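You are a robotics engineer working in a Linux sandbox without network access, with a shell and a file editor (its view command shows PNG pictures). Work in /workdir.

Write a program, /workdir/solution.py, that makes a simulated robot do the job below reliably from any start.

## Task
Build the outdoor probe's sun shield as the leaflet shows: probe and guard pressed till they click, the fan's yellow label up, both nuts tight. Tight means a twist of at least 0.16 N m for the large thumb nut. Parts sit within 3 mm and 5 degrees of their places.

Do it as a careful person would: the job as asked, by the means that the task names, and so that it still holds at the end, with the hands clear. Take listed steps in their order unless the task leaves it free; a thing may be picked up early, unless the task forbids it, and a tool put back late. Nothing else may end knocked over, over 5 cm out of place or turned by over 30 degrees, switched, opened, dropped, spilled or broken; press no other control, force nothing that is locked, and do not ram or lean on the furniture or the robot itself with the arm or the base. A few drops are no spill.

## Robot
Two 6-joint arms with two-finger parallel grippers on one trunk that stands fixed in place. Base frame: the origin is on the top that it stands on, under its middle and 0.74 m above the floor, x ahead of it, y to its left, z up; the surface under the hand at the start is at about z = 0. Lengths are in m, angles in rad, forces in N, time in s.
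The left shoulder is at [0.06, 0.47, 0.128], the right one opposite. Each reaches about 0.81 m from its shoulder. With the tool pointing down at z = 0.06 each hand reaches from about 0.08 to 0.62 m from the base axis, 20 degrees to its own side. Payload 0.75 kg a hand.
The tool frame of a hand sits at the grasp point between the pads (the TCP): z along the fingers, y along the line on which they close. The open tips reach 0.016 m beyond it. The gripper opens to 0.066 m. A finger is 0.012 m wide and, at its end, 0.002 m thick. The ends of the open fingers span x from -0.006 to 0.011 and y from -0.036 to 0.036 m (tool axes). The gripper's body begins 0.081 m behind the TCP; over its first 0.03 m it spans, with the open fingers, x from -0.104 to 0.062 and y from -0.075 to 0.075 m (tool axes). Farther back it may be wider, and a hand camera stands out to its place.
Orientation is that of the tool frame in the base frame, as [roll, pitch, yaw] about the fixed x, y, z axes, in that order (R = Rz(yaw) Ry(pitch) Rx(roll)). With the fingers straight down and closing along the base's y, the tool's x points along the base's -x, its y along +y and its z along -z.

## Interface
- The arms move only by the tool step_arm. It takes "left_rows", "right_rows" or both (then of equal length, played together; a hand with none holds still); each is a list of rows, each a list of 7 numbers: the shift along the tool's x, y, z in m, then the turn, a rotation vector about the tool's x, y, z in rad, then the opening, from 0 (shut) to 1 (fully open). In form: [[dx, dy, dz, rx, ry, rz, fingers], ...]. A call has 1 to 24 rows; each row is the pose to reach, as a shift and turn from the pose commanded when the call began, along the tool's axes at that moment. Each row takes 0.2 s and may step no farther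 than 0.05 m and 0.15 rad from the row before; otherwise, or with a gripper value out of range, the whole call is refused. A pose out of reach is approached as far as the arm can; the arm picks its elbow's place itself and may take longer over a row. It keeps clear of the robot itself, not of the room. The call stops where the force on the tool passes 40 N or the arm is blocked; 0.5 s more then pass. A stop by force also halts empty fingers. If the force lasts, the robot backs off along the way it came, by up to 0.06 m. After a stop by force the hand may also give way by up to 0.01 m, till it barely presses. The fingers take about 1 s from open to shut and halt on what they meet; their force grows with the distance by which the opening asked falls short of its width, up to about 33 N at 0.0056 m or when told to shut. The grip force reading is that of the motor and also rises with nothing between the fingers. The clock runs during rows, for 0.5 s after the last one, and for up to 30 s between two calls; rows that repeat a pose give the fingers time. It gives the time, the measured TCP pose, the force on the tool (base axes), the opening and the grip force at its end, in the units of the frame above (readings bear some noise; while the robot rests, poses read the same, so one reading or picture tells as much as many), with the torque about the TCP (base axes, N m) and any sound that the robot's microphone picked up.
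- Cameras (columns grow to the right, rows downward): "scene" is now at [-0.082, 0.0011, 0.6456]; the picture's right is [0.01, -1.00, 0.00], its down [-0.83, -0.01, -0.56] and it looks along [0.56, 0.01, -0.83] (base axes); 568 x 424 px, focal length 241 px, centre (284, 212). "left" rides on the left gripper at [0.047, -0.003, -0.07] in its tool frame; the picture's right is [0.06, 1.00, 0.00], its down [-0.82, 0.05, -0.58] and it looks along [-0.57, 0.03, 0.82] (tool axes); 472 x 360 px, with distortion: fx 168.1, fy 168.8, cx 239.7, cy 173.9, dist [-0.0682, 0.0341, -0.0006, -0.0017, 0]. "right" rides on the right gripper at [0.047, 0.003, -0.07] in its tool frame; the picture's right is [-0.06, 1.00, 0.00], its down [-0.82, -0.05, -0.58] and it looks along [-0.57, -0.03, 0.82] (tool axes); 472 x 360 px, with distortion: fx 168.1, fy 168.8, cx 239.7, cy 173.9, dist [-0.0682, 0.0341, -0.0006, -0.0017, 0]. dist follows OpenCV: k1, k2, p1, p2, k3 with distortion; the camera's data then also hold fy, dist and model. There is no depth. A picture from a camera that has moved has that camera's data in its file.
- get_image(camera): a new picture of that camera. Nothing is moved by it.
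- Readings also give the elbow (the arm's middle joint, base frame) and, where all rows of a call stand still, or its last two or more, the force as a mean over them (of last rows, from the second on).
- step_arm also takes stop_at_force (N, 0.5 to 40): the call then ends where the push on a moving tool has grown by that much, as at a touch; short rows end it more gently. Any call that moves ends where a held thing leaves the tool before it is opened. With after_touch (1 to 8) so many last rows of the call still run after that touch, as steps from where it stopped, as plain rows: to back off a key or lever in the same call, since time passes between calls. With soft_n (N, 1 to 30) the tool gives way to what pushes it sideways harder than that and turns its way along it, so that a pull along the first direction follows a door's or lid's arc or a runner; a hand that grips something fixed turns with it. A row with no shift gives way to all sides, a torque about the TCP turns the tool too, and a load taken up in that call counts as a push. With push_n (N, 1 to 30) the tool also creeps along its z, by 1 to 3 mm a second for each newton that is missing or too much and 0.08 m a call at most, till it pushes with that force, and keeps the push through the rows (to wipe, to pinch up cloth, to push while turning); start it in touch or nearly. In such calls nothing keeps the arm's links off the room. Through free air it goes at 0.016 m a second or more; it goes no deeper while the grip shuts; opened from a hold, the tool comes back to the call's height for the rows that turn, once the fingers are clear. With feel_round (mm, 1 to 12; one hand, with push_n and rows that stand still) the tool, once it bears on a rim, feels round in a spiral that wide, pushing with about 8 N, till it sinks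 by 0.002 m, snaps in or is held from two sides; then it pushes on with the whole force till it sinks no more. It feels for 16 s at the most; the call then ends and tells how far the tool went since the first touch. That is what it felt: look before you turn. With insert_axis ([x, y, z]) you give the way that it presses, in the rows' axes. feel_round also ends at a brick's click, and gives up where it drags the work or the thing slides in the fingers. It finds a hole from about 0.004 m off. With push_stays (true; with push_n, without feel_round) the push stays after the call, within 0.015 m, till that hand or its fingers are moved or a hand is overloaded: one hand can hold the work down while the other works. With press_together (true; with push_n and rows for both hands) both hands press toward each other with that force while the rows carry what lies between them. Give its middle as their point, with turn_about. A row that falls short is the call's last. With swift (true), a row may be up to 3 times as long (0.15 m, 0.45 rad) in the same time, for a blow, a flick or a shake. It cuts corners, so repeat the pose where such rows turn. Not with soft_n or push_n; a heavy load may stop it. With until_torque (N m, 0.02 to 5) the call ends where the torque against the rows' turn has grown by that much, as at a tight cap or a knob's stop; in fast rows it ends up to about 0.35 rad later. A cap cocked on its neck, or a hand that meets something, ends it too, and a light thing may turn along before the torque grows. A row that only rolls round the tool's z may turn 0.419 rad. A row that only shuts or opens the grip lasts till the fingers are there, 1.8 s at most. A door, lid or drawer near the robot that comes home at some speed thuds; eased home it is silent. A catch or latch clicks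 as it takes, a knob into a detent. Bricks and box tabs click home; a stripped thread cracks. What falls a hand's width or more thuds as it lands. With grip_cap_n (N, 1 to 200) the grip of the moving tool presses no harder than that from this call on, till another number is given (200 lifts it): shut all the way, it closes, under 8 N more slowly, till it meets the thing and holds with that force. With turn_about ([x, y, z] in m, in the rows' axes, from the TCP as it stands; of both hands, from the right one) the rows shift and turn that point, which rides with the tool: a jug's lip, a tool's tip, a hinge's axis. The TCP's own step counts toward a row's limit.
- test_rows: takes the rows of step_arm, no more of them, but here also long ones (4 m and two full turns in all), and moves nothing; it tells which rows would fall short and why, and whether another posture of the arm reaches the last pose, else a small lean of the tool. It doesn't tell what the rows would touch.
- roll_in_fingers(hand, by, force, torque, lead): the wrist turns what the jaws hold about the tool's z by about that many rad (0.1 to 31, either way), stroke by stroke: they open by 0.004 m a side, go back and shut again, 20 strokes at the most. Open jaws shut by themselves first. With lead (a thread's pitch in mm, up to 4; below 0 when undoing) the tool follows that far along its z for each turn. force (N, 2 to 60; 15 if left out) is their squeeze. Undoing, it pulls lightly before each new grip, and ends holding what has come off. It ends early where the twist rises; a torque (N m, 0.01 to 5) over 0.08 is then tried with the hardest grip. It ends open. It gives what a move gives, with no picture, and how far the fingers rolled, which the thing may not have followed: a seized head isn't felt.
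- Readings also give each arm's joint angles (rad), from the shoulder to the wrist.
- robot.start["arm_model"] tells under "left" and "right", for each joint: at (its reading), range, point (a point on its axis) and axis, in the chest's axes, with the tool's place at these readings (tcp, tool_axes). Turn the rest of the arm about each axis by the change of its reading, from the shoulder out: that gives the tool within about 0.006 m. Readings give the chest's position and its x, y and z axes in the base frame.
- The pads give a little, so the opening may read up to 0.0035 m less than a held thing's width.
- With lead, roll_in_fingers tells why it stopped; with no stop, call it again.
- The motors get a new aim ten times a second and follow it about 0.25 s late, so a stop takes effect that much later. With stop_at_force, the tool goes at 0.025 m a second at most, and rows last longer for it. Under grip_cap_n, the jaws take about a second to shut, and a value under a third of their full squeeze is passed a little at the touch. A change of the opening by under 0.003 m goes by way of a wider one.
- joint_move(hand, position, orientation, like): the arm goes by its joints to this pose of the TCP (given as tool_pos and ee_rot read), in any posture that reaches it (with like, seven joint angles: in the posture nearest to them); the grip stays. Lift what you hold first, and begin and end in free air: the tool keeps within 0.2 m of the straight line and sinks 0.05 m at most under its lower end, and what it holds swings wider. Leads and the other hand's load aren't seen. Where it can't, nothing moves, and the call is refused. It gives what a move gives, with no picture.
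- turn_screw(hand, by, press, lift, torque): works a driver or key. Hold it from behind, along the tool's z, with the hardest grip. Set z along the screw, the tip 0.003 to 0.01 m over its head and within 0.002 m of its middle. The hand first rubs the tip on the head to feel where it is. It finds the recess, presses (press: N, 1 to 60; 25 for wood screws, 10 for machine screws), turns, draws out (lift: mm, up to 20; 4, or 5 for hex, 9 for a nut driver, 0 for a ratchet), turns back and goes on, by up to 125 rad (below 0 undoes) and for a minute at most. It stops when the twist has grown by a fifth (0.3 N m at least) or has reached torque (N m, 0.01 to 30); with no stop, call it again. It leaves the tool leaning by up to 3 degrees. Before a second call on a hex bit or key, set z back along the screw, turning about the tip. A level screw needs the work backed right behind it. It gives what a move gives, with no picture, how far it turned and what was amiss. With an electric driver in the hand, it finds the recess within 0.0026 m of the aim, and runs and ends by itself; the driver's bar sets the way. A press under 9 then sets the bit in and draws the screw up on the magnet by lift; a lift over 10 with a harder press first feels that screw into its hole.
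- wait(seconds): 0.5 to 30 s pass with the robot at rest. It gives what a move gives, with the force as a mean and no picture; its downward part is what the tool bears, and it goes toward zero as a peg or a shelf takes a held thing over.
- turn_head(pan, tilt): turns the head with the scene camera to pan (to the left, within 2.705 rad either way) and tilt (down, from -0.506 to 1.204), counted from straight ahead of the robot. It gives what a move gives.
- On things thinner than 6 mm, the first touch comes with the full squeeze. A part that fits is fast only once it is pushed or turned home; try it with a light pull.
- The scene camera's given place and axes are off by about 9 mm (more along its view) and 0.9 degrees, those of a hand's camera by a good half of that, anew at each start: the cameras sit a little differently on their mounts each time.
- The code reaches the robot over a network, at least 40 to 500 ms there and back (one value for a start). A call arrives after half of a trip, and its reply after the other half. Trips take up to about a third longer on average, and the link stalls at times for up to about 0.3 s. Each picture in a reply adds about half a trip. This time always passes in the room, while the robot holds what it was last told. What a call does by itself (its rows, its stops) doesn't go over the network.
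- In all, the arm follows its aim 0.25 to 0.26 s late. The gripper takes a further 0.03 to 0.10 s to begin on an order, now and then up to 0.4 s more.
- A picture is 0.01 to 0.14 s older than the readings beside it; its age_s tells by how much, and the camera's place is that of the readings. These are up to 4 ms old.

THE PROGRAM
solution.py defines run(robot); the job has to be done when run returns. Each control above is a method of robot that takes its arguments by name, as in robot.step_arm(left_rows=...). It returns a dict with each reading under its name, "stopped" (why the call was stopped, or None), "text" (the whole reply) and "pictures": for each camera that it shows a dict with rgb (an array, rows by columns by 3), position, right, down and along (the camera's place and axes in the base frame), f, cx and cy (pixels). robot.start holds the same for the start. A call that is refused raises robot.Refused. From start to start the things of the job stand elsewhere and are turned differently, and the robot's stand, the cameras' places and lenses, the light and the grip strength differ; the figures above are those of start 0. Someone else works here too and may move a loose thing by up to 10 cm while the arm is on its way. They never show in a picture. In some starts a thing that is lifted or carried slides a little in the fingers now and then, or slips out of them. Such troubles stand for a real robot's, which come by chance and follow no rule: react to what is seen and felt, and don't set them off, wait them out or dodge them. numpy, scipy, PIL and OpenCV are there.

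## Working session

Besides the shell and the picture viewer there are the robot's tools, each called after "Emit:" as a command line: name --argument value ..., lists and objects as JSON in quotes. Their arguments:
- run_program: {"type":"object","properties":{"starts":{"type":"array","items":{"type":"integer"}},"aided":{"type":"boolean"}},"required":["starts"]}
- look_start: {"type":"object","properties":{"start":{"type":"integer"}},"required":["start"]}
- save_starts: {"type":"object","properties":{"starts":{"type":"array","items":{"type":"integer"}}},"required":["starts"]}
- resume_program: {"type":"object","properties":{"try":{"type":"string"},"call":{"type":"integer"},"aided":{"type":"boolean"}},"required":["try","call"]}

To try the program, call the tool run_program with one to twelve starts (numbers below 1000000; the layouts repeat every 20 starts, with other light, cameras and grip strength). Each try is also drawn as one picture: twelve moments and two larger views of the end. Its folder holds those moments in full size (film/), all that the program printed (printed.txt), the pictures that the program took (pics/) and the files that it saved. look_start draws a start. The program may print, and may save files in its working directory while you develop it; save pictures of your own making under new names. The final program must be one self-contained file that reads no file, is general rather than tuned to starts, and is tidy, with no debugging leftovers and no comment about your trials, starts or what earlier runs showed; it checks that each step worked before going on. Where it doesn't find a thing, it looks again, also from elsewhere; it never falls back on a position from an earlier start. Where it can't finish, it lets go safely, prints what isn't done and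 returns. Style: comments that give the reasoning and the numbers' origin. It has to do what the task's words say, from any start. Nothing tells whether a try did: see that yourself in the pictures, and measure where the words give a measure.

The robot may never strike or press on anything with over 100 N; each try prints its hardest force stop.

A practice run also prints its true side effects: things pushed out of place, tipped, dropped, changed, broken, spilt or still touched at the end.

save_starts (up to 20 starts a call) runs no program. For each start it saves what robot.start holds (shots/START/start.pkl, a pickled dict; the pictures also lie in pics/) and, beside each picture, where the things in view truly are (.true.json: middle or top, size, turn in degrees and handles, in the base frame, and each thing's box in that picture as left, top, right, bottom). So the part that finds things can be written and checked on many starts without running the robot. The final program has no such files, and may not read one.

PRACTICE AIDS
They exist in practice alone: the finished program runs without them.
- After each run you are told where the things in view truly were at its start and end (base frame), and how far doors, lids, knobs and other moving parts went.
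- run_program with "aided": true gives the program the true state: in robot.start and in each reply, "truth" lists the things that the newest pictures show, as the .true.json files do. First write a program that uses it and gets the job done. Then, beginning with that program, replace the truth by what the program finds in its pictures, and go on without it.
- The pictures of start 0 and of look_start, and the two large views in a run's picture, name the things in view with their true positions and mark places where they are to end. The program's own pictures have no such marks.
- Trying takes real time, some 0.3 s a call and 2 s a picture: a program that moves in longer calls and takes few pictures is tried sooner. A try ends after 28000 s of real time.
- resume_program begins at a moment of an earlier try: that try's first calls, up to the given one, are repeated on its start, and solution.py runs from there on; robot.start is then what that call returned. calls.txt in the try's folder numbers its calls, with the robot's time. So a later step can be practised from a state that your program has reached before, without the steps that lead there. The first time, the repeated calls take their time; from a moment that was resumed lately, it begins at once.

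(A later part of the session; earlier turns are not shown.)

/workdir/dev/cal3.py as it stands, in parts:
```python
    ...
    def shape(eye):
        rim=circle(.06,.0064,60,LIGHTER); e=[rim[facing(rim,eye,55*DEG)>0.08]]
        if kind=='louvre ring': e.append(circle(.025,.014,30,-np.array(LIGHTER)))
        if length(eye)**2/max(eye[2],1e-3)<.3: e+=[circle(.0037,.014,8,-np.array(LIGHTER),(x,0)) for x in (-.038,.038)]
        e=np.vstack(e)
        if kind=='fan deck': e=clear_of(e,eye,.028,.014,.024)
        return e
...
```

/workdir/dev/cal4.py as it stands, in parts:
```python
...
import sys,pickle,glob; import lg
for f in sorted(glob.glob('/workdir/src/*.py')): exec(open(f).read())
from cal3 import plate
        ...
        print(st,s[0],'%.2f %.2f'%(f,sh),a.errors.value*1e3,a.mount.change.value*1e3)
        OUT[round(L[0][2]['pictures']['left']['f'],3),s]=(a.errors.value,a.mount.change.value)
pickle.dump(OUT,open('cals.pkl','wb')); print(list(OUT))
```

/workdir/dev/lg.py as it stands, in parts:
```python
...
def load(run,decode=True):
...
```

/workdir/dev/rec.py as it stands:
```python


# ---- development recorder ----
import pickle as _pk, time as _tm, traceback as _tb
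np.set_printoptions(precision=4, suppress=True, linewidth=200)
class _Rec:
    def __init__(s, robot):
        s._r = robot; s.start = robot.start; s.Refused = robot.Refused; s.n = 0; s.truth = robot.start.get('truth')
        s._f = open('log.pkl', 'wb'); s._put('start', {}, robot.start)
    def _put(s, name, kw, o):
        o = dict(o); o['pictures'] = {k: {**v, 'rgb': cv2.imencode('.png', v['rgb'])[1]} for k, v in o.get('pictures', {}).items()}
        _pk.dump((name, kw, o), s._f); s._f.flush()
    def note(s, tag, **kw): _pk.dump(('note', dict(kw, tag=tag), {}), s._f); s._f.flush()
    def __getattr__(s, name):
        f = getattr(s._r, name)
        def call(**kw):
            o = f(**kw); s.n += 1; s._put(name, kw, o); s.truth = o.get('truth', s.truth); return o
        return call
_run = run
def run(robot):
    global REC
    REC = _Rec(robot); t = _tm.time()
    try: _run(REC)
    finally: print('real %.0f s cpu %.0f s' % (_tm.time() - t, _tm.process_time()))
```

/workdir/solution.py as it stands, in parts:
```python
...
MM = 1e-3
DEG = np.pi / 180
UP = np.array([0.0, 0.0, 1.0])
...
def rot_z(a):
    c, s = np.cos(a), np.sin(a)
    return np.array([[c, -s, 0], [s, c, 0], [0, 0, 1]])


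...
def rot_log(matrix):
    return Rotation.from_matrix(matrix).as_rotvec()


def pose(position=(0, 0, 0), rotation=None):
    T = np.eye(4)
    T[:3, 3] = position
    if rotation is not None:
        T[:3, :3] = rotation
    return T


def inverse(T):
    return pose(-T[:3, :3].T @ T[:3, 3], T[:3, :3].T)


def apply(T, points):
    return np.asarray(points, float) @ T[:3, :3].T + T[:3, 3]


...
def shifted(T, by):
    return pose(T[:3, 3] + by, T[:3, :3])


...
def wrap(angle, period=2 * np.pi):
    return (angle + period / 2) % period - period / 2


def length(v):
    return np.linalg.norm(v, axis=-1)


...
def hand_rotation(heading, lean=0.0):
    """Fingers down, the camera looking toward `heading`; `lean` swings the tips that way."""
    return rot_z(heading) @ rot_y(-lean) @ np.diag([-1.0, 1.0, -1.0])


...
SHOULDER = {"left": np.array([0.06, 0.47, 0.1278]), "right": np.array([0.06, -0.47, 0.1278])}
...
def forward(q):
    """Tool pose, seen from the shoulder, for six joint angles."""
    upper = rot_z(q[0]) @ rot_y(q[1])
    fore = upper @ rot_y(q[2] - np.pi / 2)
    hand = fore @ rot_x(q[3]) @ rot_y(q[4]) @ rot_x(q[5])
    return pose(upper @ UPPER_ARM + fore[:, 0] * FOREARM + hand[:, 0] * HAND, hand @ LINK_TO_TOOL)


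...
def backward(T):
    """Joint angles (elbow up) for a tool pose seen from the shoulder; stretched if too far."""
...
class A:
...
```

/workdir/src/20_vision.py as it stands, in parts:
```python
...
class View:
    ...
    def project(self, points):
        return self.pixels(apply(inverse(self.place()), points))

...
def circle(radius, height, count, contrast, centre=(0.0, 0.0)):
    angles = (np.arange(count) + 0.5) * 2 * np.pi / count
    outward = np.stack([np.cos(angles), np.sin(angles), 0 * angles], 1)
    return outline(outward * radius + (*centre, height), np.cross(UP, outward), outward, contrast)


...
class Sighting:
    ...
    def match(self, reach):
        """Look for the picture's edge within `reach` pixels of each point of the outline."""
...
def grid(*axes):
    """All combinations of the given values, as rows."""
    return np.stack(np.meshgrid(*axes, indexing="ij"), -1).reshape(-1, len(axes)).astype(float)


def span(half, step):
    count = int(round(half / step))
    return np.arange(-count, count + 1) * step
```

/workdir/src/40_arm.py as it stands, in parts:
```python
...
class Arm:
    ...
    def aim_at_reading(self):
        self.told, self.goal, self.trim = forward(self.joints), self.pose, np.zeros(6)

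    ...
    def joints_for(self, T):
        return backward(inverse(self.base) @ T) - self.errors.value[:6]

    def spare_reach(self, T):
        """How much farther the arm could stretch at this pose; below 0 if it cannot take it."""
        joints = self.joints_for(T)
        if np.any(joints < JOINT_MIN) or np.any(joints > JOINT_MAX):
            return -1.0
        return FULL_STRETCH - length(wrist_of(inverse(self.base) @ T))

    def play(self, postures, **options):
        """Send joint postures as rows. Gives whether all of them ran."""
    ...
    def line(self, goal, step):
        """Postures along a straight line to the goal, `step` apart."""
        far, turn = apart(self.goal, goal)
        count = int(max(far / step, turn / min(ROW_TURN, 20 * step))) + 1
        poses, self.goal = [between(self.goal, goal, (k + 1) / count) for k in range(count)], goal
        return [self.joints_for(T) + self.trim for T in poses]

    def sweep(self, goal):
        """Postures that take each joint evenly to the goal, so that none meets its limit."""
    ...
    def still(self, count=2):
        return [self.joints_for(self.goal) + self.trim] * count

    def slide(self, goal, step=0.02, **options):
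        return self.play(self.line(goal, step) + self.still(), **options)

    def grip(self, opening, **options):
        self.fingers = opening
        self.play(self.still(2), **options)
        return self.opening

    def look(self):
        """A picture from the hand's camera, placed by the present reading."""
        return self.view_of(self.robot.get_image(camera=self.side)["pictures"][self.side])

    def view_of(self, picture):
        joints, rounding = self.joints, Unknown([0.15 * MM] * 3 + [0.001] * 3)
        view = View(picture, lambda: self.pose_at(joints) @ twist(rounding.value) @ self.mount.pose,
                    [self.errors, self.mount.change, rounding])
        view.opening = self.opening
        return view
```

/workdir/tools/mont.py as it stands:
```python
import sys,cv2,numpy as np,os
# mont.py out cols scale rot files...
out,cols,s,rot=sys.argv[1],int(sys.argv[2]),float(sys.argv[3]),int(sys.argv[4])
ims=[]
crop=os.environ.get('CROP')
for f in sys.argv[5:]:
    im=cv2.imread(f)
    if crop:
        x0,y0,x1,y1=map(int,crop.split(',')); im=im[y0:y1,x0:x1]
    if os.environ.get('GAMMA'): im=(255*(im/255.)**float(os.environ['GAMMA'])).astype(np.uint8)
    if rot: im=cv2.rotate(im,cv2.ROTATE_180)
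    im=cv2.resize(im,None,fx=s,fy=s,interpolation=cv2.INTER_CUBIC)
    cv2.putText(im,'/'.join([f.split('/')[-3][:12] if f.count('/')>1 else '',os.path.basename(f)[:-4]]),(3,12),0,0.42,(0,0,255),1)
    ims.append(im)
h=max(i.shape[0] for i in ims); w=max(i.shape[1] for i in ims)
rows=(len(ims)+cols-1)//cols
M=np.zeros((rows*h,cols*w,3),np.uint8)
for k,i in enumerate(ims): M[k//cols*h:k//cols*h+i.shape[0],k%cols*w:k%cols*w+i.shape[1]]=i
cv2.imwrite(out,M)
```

```bash
cd /workdir && sed -i "s/OUT\[round(L\[0\]\[2\]\['pictures'\]\['left'\]\['f'\],3),s\]/OUT[tuple(L[0][2]['left_tool_pos']),s]/; s/; print(list(OUT))//" dev/cal4.py && (cd dev && OMP_NUM_THREADS=1 python cal4.py >/dev/null) ; cat > src/50_room.py <<'EOF'


# ----------------------------------------------------------------------------
# Keeping the hand clear
# ----------------------------------------------------------------------------

PINCH = np.array([3.8, 0.0, 14.0]) * MM  # between the very tips, which touch first


def hand_boxes(opening):
    """The hand as boxes (low and high corner, tool axes), measured in the robot's own pictures."""
    boxes = [((-31, -40, -200), (31, 40, -81)), ((-18, -75, -108), (18, 75, -81)),  # body, rail
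             ((25, -10, -97), (62, 10, -70)),  # the hand's camera
             ((-60, -13, -140), (-30, 13, -90)), ((-108, -22, -145), (-60, 22, -100))]  # bracket opposite
    half, levels = opening / 2 / MM, (16, 12, 8, 2, -5, -13, -22, -34, -81)
    for high, low in zip(levels, levels[1:]):  # each finger thickens from its tip up
        back, front, thick = (np.interp(low, (-50, -18, 16), size)
                              for size in ((-27, -13.5, -1.3), (27, 15.5, 8.7), (25, 16.7, 2)))
        boxes += [((back, half, low), (front, half + thick, high)), ((back, -half - thick, low), (front, -half, high))]
    return np.array(boxes) * MM


def gap_to(points, T, opening):
    """The least distance from the hand at this pose to any of the points."""
    local, boxes = apply(inverse(T), points)[:, None], hand_boxes(opening)
    beyond = np.maximum(boxes[:, 0] - local, local - boxes[:, 1])
    return np.min(length(np.maximum(beyond, 0)) + np.minimum(beyond.max(2), 0), initial=1.0)


def pinching(point, heading, lean, pinch=PINCH):
    """The tool's pose that has the fingertips round this point."""
    turn = hand_rotation(heading, lean)
    return pose(point - turn @ pinch, turn)
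EOF
cat > tools/build.sh <<'EOF'
#!/bin/bash
# build.sh [extra files...] : src + extras (+ recorder if any extra is given)
cd /workdir; if [ $# -gt 0 ]; then cat src/*.py "$@" dev/rec.py > solution.py; else cat src/*.py > solution.py; fi; python -m py_compile solution.py && wc -l solution.py
EOF
chmod +x tools/build.sh
cat > dev/x_base.py <<'EOF'

import pickle
def make_arms(robot,key=None):
    C=pickle.load(open('/workdir/dev/cals.pkl','rb')); A=[]
    for s in ('left','right'):
        a=Arm(robot,s); a.errors.value,a.mount.change.value=C[key or tuple(robot.start['left_tool_pos']),s]; a.aim_at_reading(); A.append(a)
        robot.note('cal',side=s,errors=a.errors.value,mount=a.mount.change.value)
    return A
def polar(a,az,r,z,yaw=0,lean=0):
    az*=DEG; return pose(SHOULDER[a.side]*(1,1,0)+(r*np.cos(az),r*np.sin(az),z),hand_rotation(az+yaw*DEG,lean*DEG))
def travel(a,T,zs=.2):
    P=[]
    if a.goal[2,3]<zs: P+=a.line(shifted(a.goal,UP*(zs-a.goal[2,3])),.03)
    P+=a.sweep(shifted(T,UP*max(0,zs-T[2,3])))
    if T[2,3]<zs: P+=a.line(T,.025)
    if not a.play(P+a.still()): print('STOP',a.reply['stopped'])
THINGS={}
def upd(robot):
    for t in robot.truth or []:
        for k,o in list(THINGS.items()):
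            if o['name']==t['name'] and length(np.subtract(o['centre'],t['centre']))<.012: THINGS[k]=t; break
        else: THINGS[len(THINGS)]=t
def obst(skip=None):
    P=[circle(.05,z,12,ANY)[:,:3] for z in np.arange(0,.3,.02)]
    P+=[grid(np.arange(.2,.63,.015),[-.345,-.36,-.38,-.4,-.42],[.086]),grid(np.arange(.2,.63,.015),[-.35],[.02,.05])]+[grid([.535+z*.25],np.arange(-.13,.37,.015),[z]) for z in np.arange(0,.3,.02)]
    for t in THINGS.values():
        if t is skip: continue
        c=t['centre'][:2]
        if t['name']=='shield foot':
            d=rot_z(t['yaw']*DEG)[:2,0]*.038
            P+=[circle(.065,.012,30,ANY,c)[:,:3]]+[circle(.003,z,4,ANY,c+s*d)[:,:3] for s in(1,-1) for z in np.arange(.146,0,-.008)]
        else: P+=[circle(t['size'][0]/2*(1.4 if 'small' in t['name'] else 1),t['foot_top_z'][1],30 if t['size'][0]>.1 else 8,ANY,c)[:,:3]]
    return np.vstack(P)
def choose(a,p,lean,op,skip,heads=None,zs=.2):
    O=obst(skip); O=O[length(O[:,:2]-p[:2])<.2]; d=p-SHOULDER[a.side]; az=np.arctan2(d[1],d[0]); best=None
    for h in (az+span(np.pi,15*DEG) if heads is None else heads):
        T=pinching(p,h,lean); r=min(a.spare_reach(T),a.spare_reach(shifted(T,UP*(zs-T[2,3]))))
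        if r<.004: continue
        g=min(gap_to(O,shifted(T,UP*z),op) for z in(0,.03,.06,.1)); s=min(g,.015)-.001*abs(wrap(h-az))
        if best is None or s>best[0]: best=(s,h,g)
    return best
def err(a):
    E=a.pose; return np.r_[apply(E,PINCH)-apply(a.goal,PINCH),rot_log(E[:3,:3]@a.goal[:3,:3].T)]*1e3
def fmt(v): return '('+' '.join('%.1f'%x for x in np.ravel(v))+')'
def correct(a,gain=1.0):
    a.trim=a.trim+gain*(a.joints_for(a.goal)-a.joints)
def pic(a,tag,**kw):
    a.robot.note(tag,**kw); v=a.look(); return v
def near(robot,name,p):
    c=[t for t in robot.truth if t['name']==name]
    return min(c,key=lambda t:length(np.subtract(t['centre'],p))) if c else None
def rel(t,p): return 'none' if t is None else fmt((np.subtract(t['centre'],p))*1e3)+'T%d'%t['tilt']
EOF
cat > dev/x_grasp.py <<'EOF'

GH={'short spacer':.009,'long spacer':.022,'long probe':.016,'sintered probe guard':.013,'large thumb nut':.008}
def run(robot):
    L,R=make_arms(robot); upd(robot)
    for a in (L,R): travel(a,polar(a,0,.26,.24))
    for pan in (.6,-.6):
        robot.turn_head(pan=pan,tilt=1.2); robot.get_image(camera='scene'); upd(robot)
    travel(L,polar(L,-62,.36,.2)); L.look(); upd(robot); travel(L,polar(L,0,.26,.24))
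    travel(R,polar(R,50,.22,.2)); R.look(); upd(robot); travel(R,polar(R,0,.26,.24))
    last=None
    for name in GH:
        c=sorted([(length(np.subtract(t['centre'],SHOULDER[a.side]))-(.1 if a is L else 0),k,a.side) for k,t in THINGS.items() if t['name']==name for a in(L,R)])
        if not c: continue
        t=THINGS[c[0][1]]; a=L if c[0][2]=='left' else R
        if last not in (None,a): travel(last,polar(last,0,.26,.24))
        last=a; lean=0 if 'nut' in name else 28*DEG; op=t['size'][0]+.016
        p=np.r_[t['centre'][:2],t['foot_top_z'][0]+GH[name]]; b=choose(a,p,lean,op,t)
        if b is None or b[2]<.003: print(name,'no grasp',b); continue
        T=pinching(p,b[1],lean); up=t['foot_top_z'][1]+.022-p[2]
        a.fingers=WIDEST; travel(a,shifted(T,UP*(up+.01))); correct(a); a.slide(shifted(T,UP*up)); pic(a,'hover',name=name); e0=err(a)
        a.fingers=op; correct(a,.7); a.slide(shifted(T,UP*.006),.008); e1=err(a); correct(a); a.slide(T,.002); e2=err(a); pic(a,'round',name=name)
        w=a.grip(0.0); e3=err(a); gf=a.reply[a.side+'_grip_force']
        a.slide(shifted(T,UP*.04),.01); pic(a,'held',name=name); d=apply(a.pose,PINCH)-p
        print(a.side[0],name,'gap %.0f'%(b[2]*1e3),fmt(e0[:3]),fmt(e1[:3]),fmt(e2),'w %.1f F %.0f'%(w*1e3,gf),rel(near(robot,name,t['centre']+d),t['centre']+d))
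        a.slide(shifted(T,UP*.006),.008); correct(a); a.slide(T,.002); e2=err(a); a.grip(op); a.slide(shifted(T,UP*up),.006); pic(a,'down',name=name)
        print('   down',fmt(e2),rel(near(robot,name,t['centre']),t['centre']))
    if last is R: travel(R,polar(R,0,.26,.24))
    f=[t for t in THINGS.values() if t['name']=='shield foot'][0]; c=np.r_[f['centre'][:2],0]; y=f['yaw']*DEG; a=L; a.fingers=WIDEST
    d=c-SHOULDER['left']; az=np.arctan2(d[1],d[0])
    for dh in (-.8,0,.8):
        T=pinching(c+UP*.175-rot_z(az+dh)[:,0]*.04,az+dh,10*DEG)
        if a.spare_reach(T)>.004: travel(a,T,.19); pic(a,'foot')
    T=pinching(c+rot_z(y)[:,0]*.038+UP*.165,az,28*DEG); travel(a,T,.19); pic(a,'foot')
    out=[fmt(err(a)[:3])]
    for k in range(4): correct(a); a.play(a.still(3)); out.append(fmt(err(a)[:3]))
    print('plain',*out,fmt(a.trim*1e3))
    out=[]
    for k in range(5):
        q=a.still(1)[0]; w=a.joints_for(shifted(T,UP*.02))-a.joints_for(T); w=np.sign(w+1e-4)*np.maximum(abs(w),.025)
        a.play([q+w*s for s in(.6,1,1,.7,.45,.25,.1,.03,0,0)]); out.append(fmt(err(a)[:3])); correct(a)
    print('wind',*out,fmt(a.trim*1e3))
    out=[]; a.slide(shifted(T,UP*.04)); a.slide(shifted(T,UP*.02),.005)
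    for k in range(5): a.slide(shifted(a.goal,-UP*.003),.001); out.append(fmt(err(a)[:3]))
    print('down',*out)
    U=forward(a.joints_for(shifted(T,UP*.04))); t0=a.reply['time_s']
    o=robot.joint_move(hand='left',position=(U[:3,3]+SHOULDER['left']).tolist(),orientation=Rotation.from_matrix(U[:3,:3]).as_euler('xyz').tolist()); a.note(o)
    print('jm',o['time_s']-t0,fmt((a.joints-backward(U))*1e3),[l for l in o['text'].split('\n') if not re.match('left_|right_|chest|head|time',l)])
EOF
tools/build.sh dev/x_base.py dev/x_grasp.py
```

```text
661 solution.py
```

Emit:
run_program --starts '[0,2,3,5]' --aided true

```text
start 0: the program ran to its end; ended at 192 s after 99 calls; force stops 0; side effects: none; picture: runs/008_start0/film.png
truly, at the start (base frame, m): shield foot middle [0.367, 0.107, 0.073], turned -90.0 degrees; louvre ring middle [0.269, 0.362, 0.012], turned 20.0 degrees; short spacer middle [0.4, -0.283, 0.013], turned 159.0 degrees; short spacer middle [0.276, -0.041, 0.013], turned -76.0 degrees; louvre ring middle [0.231, 0.134, 0.007], turned 90.0 degrees; short spacer middle [0.34, -0.149, 0.013], turned -76.0 degrees; louvre ring middle [0.409, 0.444, 0.012], turned -85.0 degrees; short spacer middle [0.422, 0.004, 0.008], turned -77.0 degrees; short spacer middle [0.458, -0.261, 0.013], turned -53.0 degrees; fan deck middle [0.421, 0.305, 0.017], turned -85.0 degrees; small fan middle [0.485, 0.096, 0.01], turned 47.0 degrees; shield roof middle [0.432, -0.083, 0.019], turned -90.0 degrees; long spacer middle [0.37, -0.304, 0.019], turned 140.0 degrees; long spacer middle [0.373, -0.187, 0.024], turned 149.0 degrees; long probe middle [0.178, -0.209, 0.022], turned -161.0 degrees; sintered probe guard middle [0.233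, 0.224, 0.018], turned 169.0 degrees
truly, at the end (base frame, m): shield foot middle [0.367, 0.107, 0.073], turned -90.0 degrees; louvre ring middle [0.269, 0.362, 0.012], turned 20.0 degrees; short spacer middle [0.4, -0.283, 0.013], turned 159.0 degrees; short spacer middle [0.276, -0.041, 0.013], turned -76.0 degrees; louvre ring middle [0.231, 0.134, 0.007], turned 90.0 degrees; short spacer middle [0.34, -0.149, 0.013], turned -76.0 degrees; short spacer middle [0.162, 0.02, 0.008], turned 174.0 degrees; louvre ring middle [0.409, 0.444, 0.012], turned -85.0 degrees; short spacer middle [0.422, 0.004, 0.008], turned -77.0 degrees; short spacer middle [0.458, -0.261, 0.013], turned -53.0 degrees; fan deck middle [0.421, 0.305, 0.017], turned -85.0 degrees; small fan middle [0.485, 0.096, 0.01], turned 47.0 degrees; shield roof middle [0.432, -0.083, 0.019], turned -90.0 degrees; long spacer middle [0.369, -0.304, 0.019], turned 140.0 degrees; long spacer middle [0.373, -0.187, 0.024], turned 149.0 degrees; long probe middle [0.178, -0.208, 0.022], turned -160.0 degrees
l short spacer gap 31 (-0.2 -0.3 0.5) (2.2 0.4 0.9) (-0.6 -0.1 -0.8 1.1 1.0 -4.9) w 11.1 F 33 (-0.4 -0.9 1.5)T2
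   down (-0.6 0.7 -0.7 0.3 3.6 -3.4) (-1.0 0.0 0.0)T0
r long spacer gap 15 (0.7 2.1 1.8) (-0.3 -0.6 0.3) (0.7 -0.7 -0.1 -0.6 -5.5 -7.9) w 11.7 F 33 (-0.0 1.2 0.9)T2
   down (-0.5 -0.9 0.3 0.2 -5.9 -0.8) (-1.0 0.0 0.0)T0
STOP stopped in row 10 (right hand): the arm was blocked (upper arm on something outside); the commanded pose is now the measured one
r long probe gap 51 (0.6 1.4 5.7) (-0.5 1.3 1.6) (-0.8 0.9 0.3 1.5 -5.7 1.6) w 10.5 F 33 (-0.1 1.2 0.2)T1
   down (0.4 0.2 -0.2 3.9 -0.1 2.8) (0.0 1.0 0.0)T0
l sintered probe guard gap 17 (0.7 -0.4 -0.3) (1.5 -1.3 1.5) (-0.8 -1.3 -1.0 -5.6 0.2 -7.8) w 12.0 F 33 (-1.5 1.1 1.6)T1
   down (1.3 0.3 0.0 -1.6 -0.0 5.6) (-1.0 1.0 0.0)T0
plain (0.5 -1.9 -5.2) (1.1 0.2 -3.6) (0.1 0.4 -0.1) (-0.7 -0.5 1.0) (0.5 0.9 -0.3) (-0.0 -22.6 10.4 1.8 -6.6 -3.5)
wind (-1.7 0.5 11.6) (0.3 0.9 0.1) (-0.6 -0.3 0.4) (0.8 -0.3 -0.0) (0.3 -0.0 -0.9) (1.6 -1.6 13.2 -0.3 -11.9 -4.8)
down (0.1 -0.0 -8.1) (0.4 -0.4 -5.3) (0.4 -0.6 -4.2) (0.7 -0.4 -3.2) (1.0 -0.2 -1.9)
jm 1.0999999999999943 (0.6 17.8 15.3 1.7 -0.8 -3.1) ['hardest press of base, trunk or arm so far: 38 N', 'stops so far: 1']
real 218 s cpu 2 s

start 2: the program ran to its end; ended at 166 s after 83 calls; force stops 1, the hardest at 40 N; side effects: none; picture: runs/008_start2/film.png
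truly, at the start (base frame, m): shield foot middle [0.369, 0.101, 0.073], turned -90.0 degrees; louvre ring middle [0.287, 0.422, 0.012], turned -95.0 degrees; short spacer middle [0.652, -0.189, 0.008], turned -149.0 degrees; short spacer middle [0.219, 0.131, 0.008], turned -138.0 degrees; louvre ring middle [0.261, 0.274, 0.012], turned -172.0 degrees; short spacer middle [0.134, -0.235, 0.008], turned 150.0 degrees; short spacer middle [0.436, -0.245, 0.013], turned 24.0 degrees; louvre ring middle [0.426, 0.41, 0.012], turned -95.0 degrees; short spacer middle [0.197, 0.027, 0.008], turned -54.0 degrees; short spacer middle [0.252, 0.068, 0.008], turned 150.0 degrees; fan deck middle [0.413, 0.27, 0.017], turned -95.0 degrees; small fan middle [0.108, -0.167, 0.01], turned 88.0 degrees; shield roof middle [0.432, -0.083, 0.019], turned -90.0 degrees; long spacer middle [0.326, -0.078, 0.024], turned -10.0 degrees; long spacer middle [0.293, -0.169, 0.024], turned -150.0 degrees; long probe middle [0.498, 0.134, 0.022], turned 146.0 degrees
truly, at the end (base frame, m): shield foot middle [0.369, 0.101, 0.073], turned -90.0 degrees; louvre ring middle [0.287, 0.422, 0.012], turned -95.0 degrees; short spacer middle [0.652, -0.189, 0.008], turned -149.0 degrees; short spacer middle [0.219, 0.131, 0.008], turned -138.0 degrees; louvre ring middle [0.261, 0.274, 0.012], turned -172.0 degrees; short spacer middle [0.134, -0.218, 0.008], turned 152.0 degrees; short spacer middle [0.436, -0.245, 0.013], turned 24.0 degrees; louvre ring middle [0.426, 0.41, 0.012], turned -95.0 degrees; short spacer middle [0.197, 0.027, 0.008], turned -54.0 degrees; short spacer middle [0.252, 0.068, 0.008], turned 150.0 degrees; fan deck middle [0.413, 0.27, 0.017], turned -95.0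 degrees; small fan middle [0.108, -0.167, 0.01], turned 88.0 degrees; shield roof middle [0.432, -0.083, 0.019], turned -90.0 degrees; long spacer middle [0.326, -0.078, 0.024], turned -10.0 degrees; long spacer middle [0.292, -0.168, 0.024], turned -150.0 degrees; long probe middle [0.497, 0.134, 0.022], turned 147.0 degrees
STOP stopped in row 11 (right hand): the arm was blocked (upper arm on something outside); the commanded pose is now the measured one
r short spacer gap 30 (0.0 0.0 0.0) (0.0 0.0 0.0) (10.9 10.5 12.0 51.3 -25.9 -27.7) w 3.8 F 0 (3.0 13.5 -35.3)T0
   down (1.6 6.1 6.6 26.6 -6.3 -0.2) (0.0 17.0 0.0)T0
STOP stopped in row 3 (right hand): the arm was blocked (upper arm on something outside); the commanded pose is now the measured one
r long spacer gap 80 (-3.2 -2.0 -2.8) (1.3 4.0 4.2) (0.5 -0.1 0.4 2.1 -2.1 -5.6) w 11.0 F 34 (0.9 0.4 -0.1)T2
   down (-1.9 1.4 0.9 4.8 5.2 7.1) (-1.0 1.0 0.0)T0
l long probe gap 26 (0.1 0.2 1.0) (0.0 -1.4 0.0) (-0.7 -1.0 -0.0 -1.0 -2.2 -0.5) w 10.6 F 32 (-0.4 0.0 0.6)T2
   down (-0.6 -0.6 0.1 1.3 -3.5 -4.0) (-1.0 0.0 0.0)T0
plain (-1.5 -1.1 -6.1) (-1.0 -0.1 -4.2) (0.1 0.6 -2.5) (0.6 0.5 -0.1) (1.8 1.7 0.6) (0.4 -20.9 -5.7 7.8 -1.4 -10.1)
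wind (1.9 1.0 13.9) (0.3 0.6 1.7) (-0.5 -0.1 0.3) (0.2 -0.8 -0.0) (0.7 1.0 -0.6) (-5.6 3.0 3.7 7.7 -6.5 -5.6)
down (-0.3 -1.0 -4.6) (-0.7 -1.2 -4.6) (-0.9 -0.7 -3.5) (-0.9 -0.9 -2.1) (-0.9 -1.0 -1.3)
jm 1.0999999999999943 (-3.0 15.1 18.2 4.5 -3.3 -3.9) ['hardest press of base, trunk or arm so far: 58 N', 'stops so far: 5, the hardest at 40 N']
real 161 s cpu 2 s

start 3: the program ran to its end; ended at 94 s after 52 calls; force stops 0; side effects: none; picture: runs/008_start3/film.png
truly, at the start (base frame, m): shield foot middle [0.393, 0.071, 0.073], turned 172.0 degrees; louvre ring middle [0.284, 0.391, 0.012], turned -92.0 degrees; short spacer middle [0.156, 0.033, 0.008], turned -50.0 degrees; short spacer middle [0.232, -0.032, 0.008], turned -51.0 degrees; louvre ring middle [0.28, 0.251, 0.012], turned -92.0 degrees; short spacer middle [0.316, -0.353, 0.008], turned -110.0 degrees; short spacer middle [0.437, -0.244, 0.013], turned 164.0 degrees; louvre ring middle [0.423, 0.387, 0.012], turned -92.0 degrees; short spacer middle [0.193, -0.14, 0.008], turned -7.0 degrees; short spacer middle [0.256, 0.08, 0.008], turned -111.0 degrees; fan deck middle [0.419, 0.247, 0.017], turned -92.0 degrees; small fan middle [0.296, -0.277, 0.015], turned 121.0 degrees; shield roof middle [0.432, -0.133, 0.019], turned -90.0 degrees; long spacer middle [0.616, -0.315, 0.019], turned -77.0 degrees; long spacer middle [0.215, -0.336, 0.019], turned -78.0 degrees; long probe middle [0.129, 0.096, 0.022], turned -37.0 degrees
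truly, at the end (base frame, m): shield foot middle [0.393, 0.071, 0.073], turned 172.0 degrees; louvre ring middle [0.284, 0.391, 0.012], turned -92.0 degrees; short spacer middle [0.156, 0.033, 0.008], turned -50.0 degrees; short spacer middle [0.232, -0.032, 0.008], turned -51.0 degrees; louvre ring middle [0.28, 0.251, 0.012], turned -92.0 degrees; short spacer middle [0.437, -0.244, 0.013], turned 164.0 degrees; louvre ring middle [0.423, 0.387, 0.012], turned -92.0 degrees; short spacer middle [0.193, -0.14, 0.008], turned -7.0 degrees; short spacer middle [0.256, 0.08, 0.008], turned -111.0 degrees; fan deck middle [0.419, 0.247, 0.017], turned -92.0 degrees; small fan middle [0.296, -0.277, 0.015], turned 121.0 degrees; shield roof middle [0.432, -0.133, 0.019], turned -90.0 degrees; long spacer middle [0.616, -0.315, 0.019], turned -77.0 degrees; long spacer middle [0.215, -0.336, 0.019], turned -78.0 degrees; long probe middle [0.129, 0.095, 0.022], turned -36.0 degrees; sintered probe guard middle [0.293, -0.219, 0.018], turned -36.0 degrees
short spacer no grasp (np.float64(-0.006621908200379107), np.float64(-1.6657093940015695), np.float64(-0.004527513097985911))
long spacer no grasp (np.float64(-4.782217387831137e-05), np.float64(-1.6433331983864155), np.float64(0.0023083723163140335))
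l long probe gap 54 (-0.1 1.4 -1.2) (-0.1 1.3 0.8) (0.7 -0.0 -0.2 2.9 -1.7 0.8) w 10.4 F 32 (-0.9 -0.1 0.0)T2
   down (0.8 -0.0 0.7 2.7 -0.2 0.1) (0.0 -1.0 0.0)T0
plain (-0.5 -1.1 -3.2) (-0.1 0.5 -4.1) (-1.0 1.6 -4.3) (-0.4 0.9 0.8) (-0.2 0.3 1.6) (0.0 -12.8 -11.0 2.6 -1.9 -0.4)
wind (2.8 -1.0 16.2) (-1.1 -1.4 2.0) (0.4 1.0 -1.2) (1.1 0.5 -1.3) (0.1 0.2 0.3) (-6.9 8.1 3.1 9.7 -1.6 -9.5)
down (-1.3 -2.4 -2.2) (-2.0 -1.7 -2.6) (-2.3 -1.5 -2.2) (-2.0 -1.6 -1.0) (-2.5 -1.4 -1.3)
jm 0.9000000000000057 (-1.5 18.0 22.0 0.7 -8.0 -2.6) []
real 103 s cpu 1 s

start 5: the program ran to its end; ended at 213 s after 111 calls; force stops 0; side effects: none; picture: runs/008_start5/film.png
truly, at the start (base frame, m): shield foot middle [0.378, 0.105, 0.073], turned -89.0 degrees; louvre ring middle [0.262, 0.444, 0.012], turned -83.0 degrees; short spacer middle [0.134, -0.089, 0.008], turned 27.0 degrees; short spacer middle [0.335, -0.021, 0.013], turned 175.0 degrees; louvre ring middle [0.28, 0.305, 0.012], turned -83.0 degrees; short spacer middle [0.152, -0.195, 0.008], turned -132.0 degrees; short spacer middle [0.196, -0.053, 0.008], turned 26.0 degrees; louvre ring middle [0.401, 0.461, 0.012], turned -83.0 degrees; short spacer middle [0.269, 0.193, 0.008], turned -50.0 degrees; short spacer middle [0.5, 0.026, 0.008], turned 2.0 degrees; fan deck middle [0.419, 0.322, 0.017], turned -83.0 degrees; small fan middle [0.42, -0.218, 0.015], turned -94.0 degrees; shield roof middle [0.432, -0.083, 0.019], turned -90.0 degrees; long spacer middle [0.47, 0.107, 0.019], turned 129.0 degrees; long spacer middle [0.281, -0.111, 0.024], turned 34.0 degrees; long probe middle [0.5, 0.072, 0.022], turned -5.0 degrees
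truly, at the end (base frame, m): shield foot middle [0.378, 0.105, 0.073], turned -89.0 degrees; louvre ring middle [0.262, 0.444, 0.012], turned -83.0 degrees; short spacer middle [0.335, -0.021, 0.013], turned 175.0 degrees; louvre ring middle [0.28, 0.305, 0.012], turned -83.0 degrees; louvre ring middle [0.401, 0.461, 0.012], turned -83.0 degrees; short spacer middle [0.268, 0.193, 0.008], turned -50.0 degrees; short spacer middle [0.5, 0.026, 0.008], turned 2.0 degrees; fan deck middle [0.419, 0.322, 0.017], turned -83.0 degrees; small fan middle [0.42, -0.218, 0.015], turned -94.0 degrees; shield roof middle [0.432, -0.083, 0.019], turned -90.0 degrees; long spacer middle [0.47, 0.107, 0.019], turned 129.0 degrees; long spacer middle [0.28, -0.11, 0.024], turned 35.0 degrees; long probe middle [0.499, 0.072, 0.022], turned -4.0 degrees; sintered probe guard middle [0.241, -0.179, 0.018], turned -98.0 degrees; large thumb nut middle [0.341, -0.271, 0.012], turned -53.0 degrees; large thumb nut middle [0.279, -0.262, 0.012], turned -104.0 degrees
l short spacer gap 17 (-0.4 -0.4 0.3) (-0.1 1.4 -0.5) (0.6 0.1 0.2 -0.8 2.6 5.3) w 11.2 F 33 (-0.1 0.2 0.7)T1
   down (-0.4 0.4 -0.1 -1.0 -1.5 -1.8) (-1.0 0.0 0.0)T0
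r long spacer gap 43 (0.3 0.4 0.4) (0.1 0.1 0.9) (-0.1 0.3 -0.8 0.2 0.0 -1.2) w 11.2 F 33 (0.3 0.6 1.7)T1
   down (-0.6 0.7 0.3 -3.9 -0.1 9.4) (-1.0 1.0 0.0)T0
l long probe gap 9 (0.1 -0.3 -0.6) (-0.1 -0.2 -0.0) (-0.2 -0.5 0.3 -4.4 -3.8 0.8) w 10.4 F 33 (-0.0 0.4 1.0)T2
   down (-0.9 -0.2 -0.1 -3.2 1.7 1.4) (-1.0 0.0 0.0)T0
r sintered probe guard gap 42 (0.4 0.1 -0.6) (-0.3 0.1 0.2) (1.1 -1.4 -0.7 -2.6 -3.3 -9.9) w 11.8 F 34 none
   down (1.0 -0.3 0.1 -2.7 -3.3 -6.9) none
r large thumb nut gap 23 (0.3 -0.3 -0.1) (-0.2 0.6 -0.7) (-0.1 0.3 -0.1 -3.3 -1.3 1.1) w 23.8 F 33 (0.4 0.1 0.8)T2
   down (-0.3 -0.3 -0.4 -1.6 -0.3 1.1) (0.0 0.0 0.0)T0
plain (0.1 -2.1 -4.9) (-0.9 0.2 -3.9) (-0.2 0.5 -1.9) (0.5 0.7 -0.1) (0.4 1.3 0.1) (0.8 -20.8 0.5 2.3 -3.4 2.4)
wind (0.6 1.0 13.8) (0.6 -1.0 0.9) (-0.4 0.1 -0.2) (-0.4 1.3 -3.3) (0.7 -0.6 2.2) (-1.0 0.2 8.1 -0.0 -7.4 -2.1)
down (0.1 -1.1 -2.1) (-0.4 -0.3 -3.2) (-0.2 -0.6 -1.7) (-0.5 -0.5 -1.1) (-0.3 -0.8 0.5)
jm 1.0999999999999943 (-0.7 14.9 16.3 0.4 -2.6 -1.8) []
real 205 s cpu 2 s
```

```bash
cd /workdir/dev && cat > lib.py <<'EOF'
import sys,pickle,glob,os,time; sys.path.insert(0,'/workdir/dev'); import lg
for f in sorted(glob.glob('/workdir/src/*.py')): exec(compile(open(f).read(),f,'exec'))
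np.set_printoptions(precision=1,suppress=True,linewidth=220,formatter={'float':lambda x:'%5.1f'%x})
def fmt(v,d=1): return '('+' '.join('%.*f'%(d,x) for x in np.ravel(v))+')'
def views(run):
    """hand views of a logged run, placed with the calibration noted in it"""
    L=lg.load(run)
    class R: start=L[0][2]
    A={s:Arm(R,s) for s in MOUNT}; V=[]; note={}; n=0
    for name,kw,o in L[1:]:
        if name=='note':
            if kw['tag']=='cal': A[kw['side']].errors.value=kw['errors'].copy(); A[kw['side']].mount.change.value=kw['mount'].copy()
            else: note=kw
            continue
        n+=1
        if 'left_tool_pos' in o:
            for a in A.values(): a.note(o)
        if name=='get_image' and kw['camera'] in A:
            a=A[kw['camera']]; v=a.view_of(o['pictures'][a.side]); v.arm=a; v.note=note; v.tag=note.get('tag'); v.truth=o.get('truth'); v.n=n; v.run=run; v.tool=a.pose; V.append(v); note={}
    return V
def tile(ims,cols,out='/workdir/v/a.png'):
    h=max(i.shape[0] for i in ims); w=max(i.shape[1] for i in ims); M=np.zeros((-(-len(ims)//cols)*h,cols*w,3),np.uint8)
    for k,i in enumerate(ims): M[k//cols*h:k//cols*h+i.shape[0],k%cols*w:k%cols*w+i.shape[1]]=i
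    cv2.imwrite(out,M)
def crop(v,c,half,s,pts=(),label='',gamma=.7,rot=True):
    hx,hy=(half,half) if np.isscalar(half) else half
    d=-1 if rot else 1; Mx=np.array([[d*s,0,s*hx-d*s*c[0]],[0,d*s,s*hy-d*s*c[1]]],float)
    im=cv2.warpAffine((255*(v.rgb[...,::-1]/255)**gamma).astype(np.uint8),Mx,(int(2*hx*s),int(2*hy*s)),flags=cv2.INTER_CUBIC)
    for P,col in zip(pts,[(0,0,255),(0,255,0),(255,0,0),(255,0,255)]*9):
        for p in np.reshape(P,(-1,2)):
            if np.all(abs(p)<5000): cv2.circle(im,tuple(np.round(Mx@np.r_[p,1]*8).astype(int).tolist()),8,col,-1,cv2.LINE_AA,3)
    cv2.putText(im,label,(2,11),0,.4,(0,0,255),1); return im
EOF
python - <<'EOF'
from lib import *
for r in ('008_start0','008_start2'):
    for n,kw,o in lg.load(r,False):
        if o.get('stopped'): print(r,o['stopped'][:90],o['right_elbow'],o['right_joint angles'])
for r in glob.glob('/workdir/runs/00[78]*'):
    L=lg.load(r,False); print(r[-10:],min(o['right_elbow'][1] for n,k,o in L if 'right_elbow' in o),max(o['left_elbow'][1] for n,k,o in L if 'right_elbow' in o),end='; ')
V=views('008_start5')
tile([crop(v,v.project(apply(v.tool,PINCH)+(0,0,-.03*(v.tag=='hover'))),50,3.6,label=v.tag) for t in ('hover','round','held') for v in V if v.tag==t],5)
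EOF
```

```text
008_start0 stopped in row 10 (right hand): the arm was blocked (upper arm on something outside); the  [0.013, -0.5659, 0.414] [1.115, -0.555, 0.0, 2.246, 0.024, 0.981, 0.072]
008_start2 stopped in row 11 (right hand): the arm was blocked (upper arm on something outside); the  [-0.025, -0.559, 0.4079] [0.813, -0.611, 0.0, 2.222, 0.101, 1.203, -0.112]
008_start2 stopped in row 4 (right hand): the arm was blocked (upper arm on something outside); the c [-0.0241, -0.56, 0.4079] [0.813, -0.611, 0.0, 2.34, 0.112, 1.073, -0.122]
008_start2 stopped in row 8 (right hand): the arm was blocked (upper arm on something outside); the c [-0.024, -0.559, 0.4079] [0.815, -0.609, 0.0, 2.48, 0.12, 0.894, -0.145]
008_start2 stopped in row 1 (right hand): the force on the tool passed its limit at 40 N (the reading [0.0422, -0.52, 0.429] [1.223, -0.37, 0.0, 2.786, 0.068, 0.18, -0.073]
008_start2 stopped in row 3 (right hand): the arm was blocked (upper arm on something outside); the c [0.0231, -0.5712, 0.4139] [1.218, -0.555, 0.0, 2.7, 0.099, 0.539, -0.108]
007_start1 -0.5449 0.47; 008_start0 -0.5659 0.506; 007_start9 -0.5441 0.4701; 007_start8 -0.5431 0.4701; 008_start3 -0.533 0.4692; 008_start5 -0.532 0.4701; 007_start2 -0.543 0.4701; 007_start3 -0.5421 0.4701; 007_start6 -0.544 0.4702; 007_start4 -0.542 0.4701; 007_start0 -0.544 0.5611; 008_start2 -0.5712 0.4681; 007_start5 -0.5428 0.4702; 007_start7 -0.544 0.4701; 
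```

View /workdir/v/a.png

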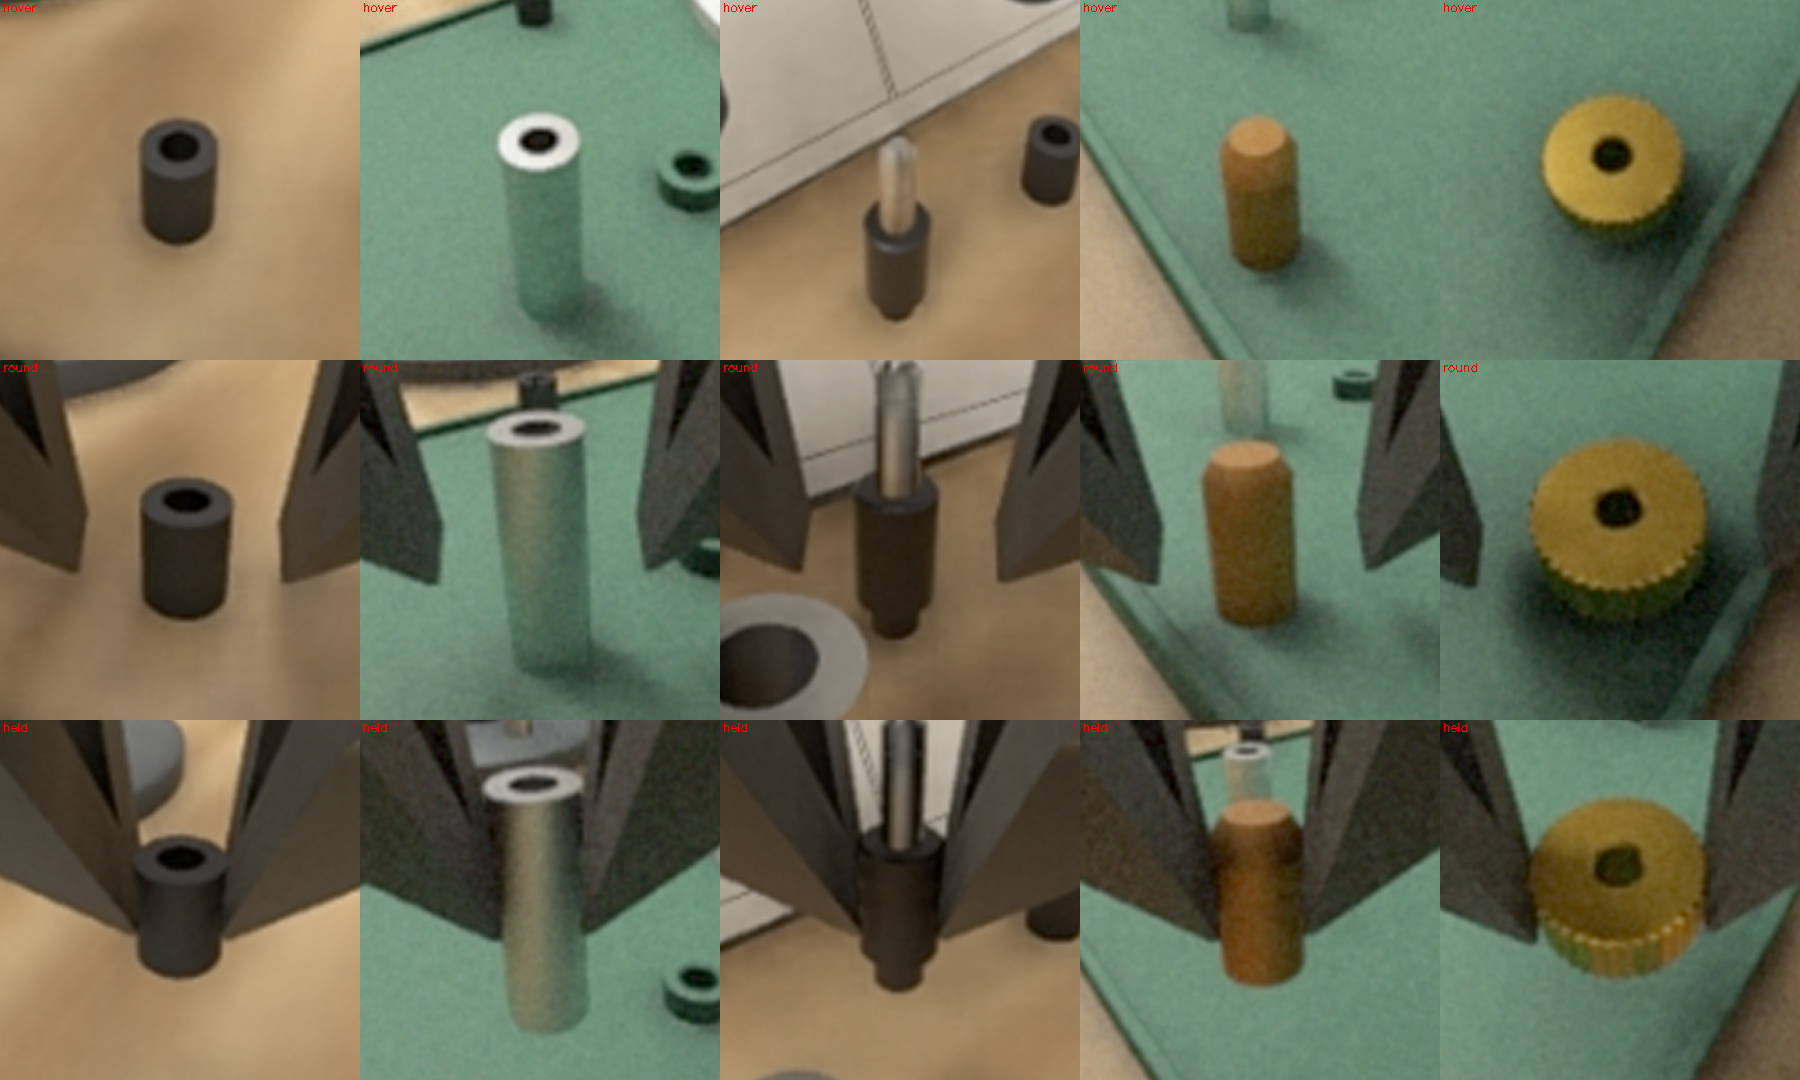

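```bash
cd /workdir/dev
python - <<'EOF'
from lib import *
V=[v for r in('008_start5','008_start3') for v in views(r) if v.tag=='foot']
tile([crop(v,(236,150),(110,100),2.1,label=v.tag) for v in V],4)
EOF
cd ..; python tools/mont.py v/b.png 3 1.3 1 runs/004_start0/pics/{051,054,057,059,061,064}_right.png
```

```text
(no output)
```

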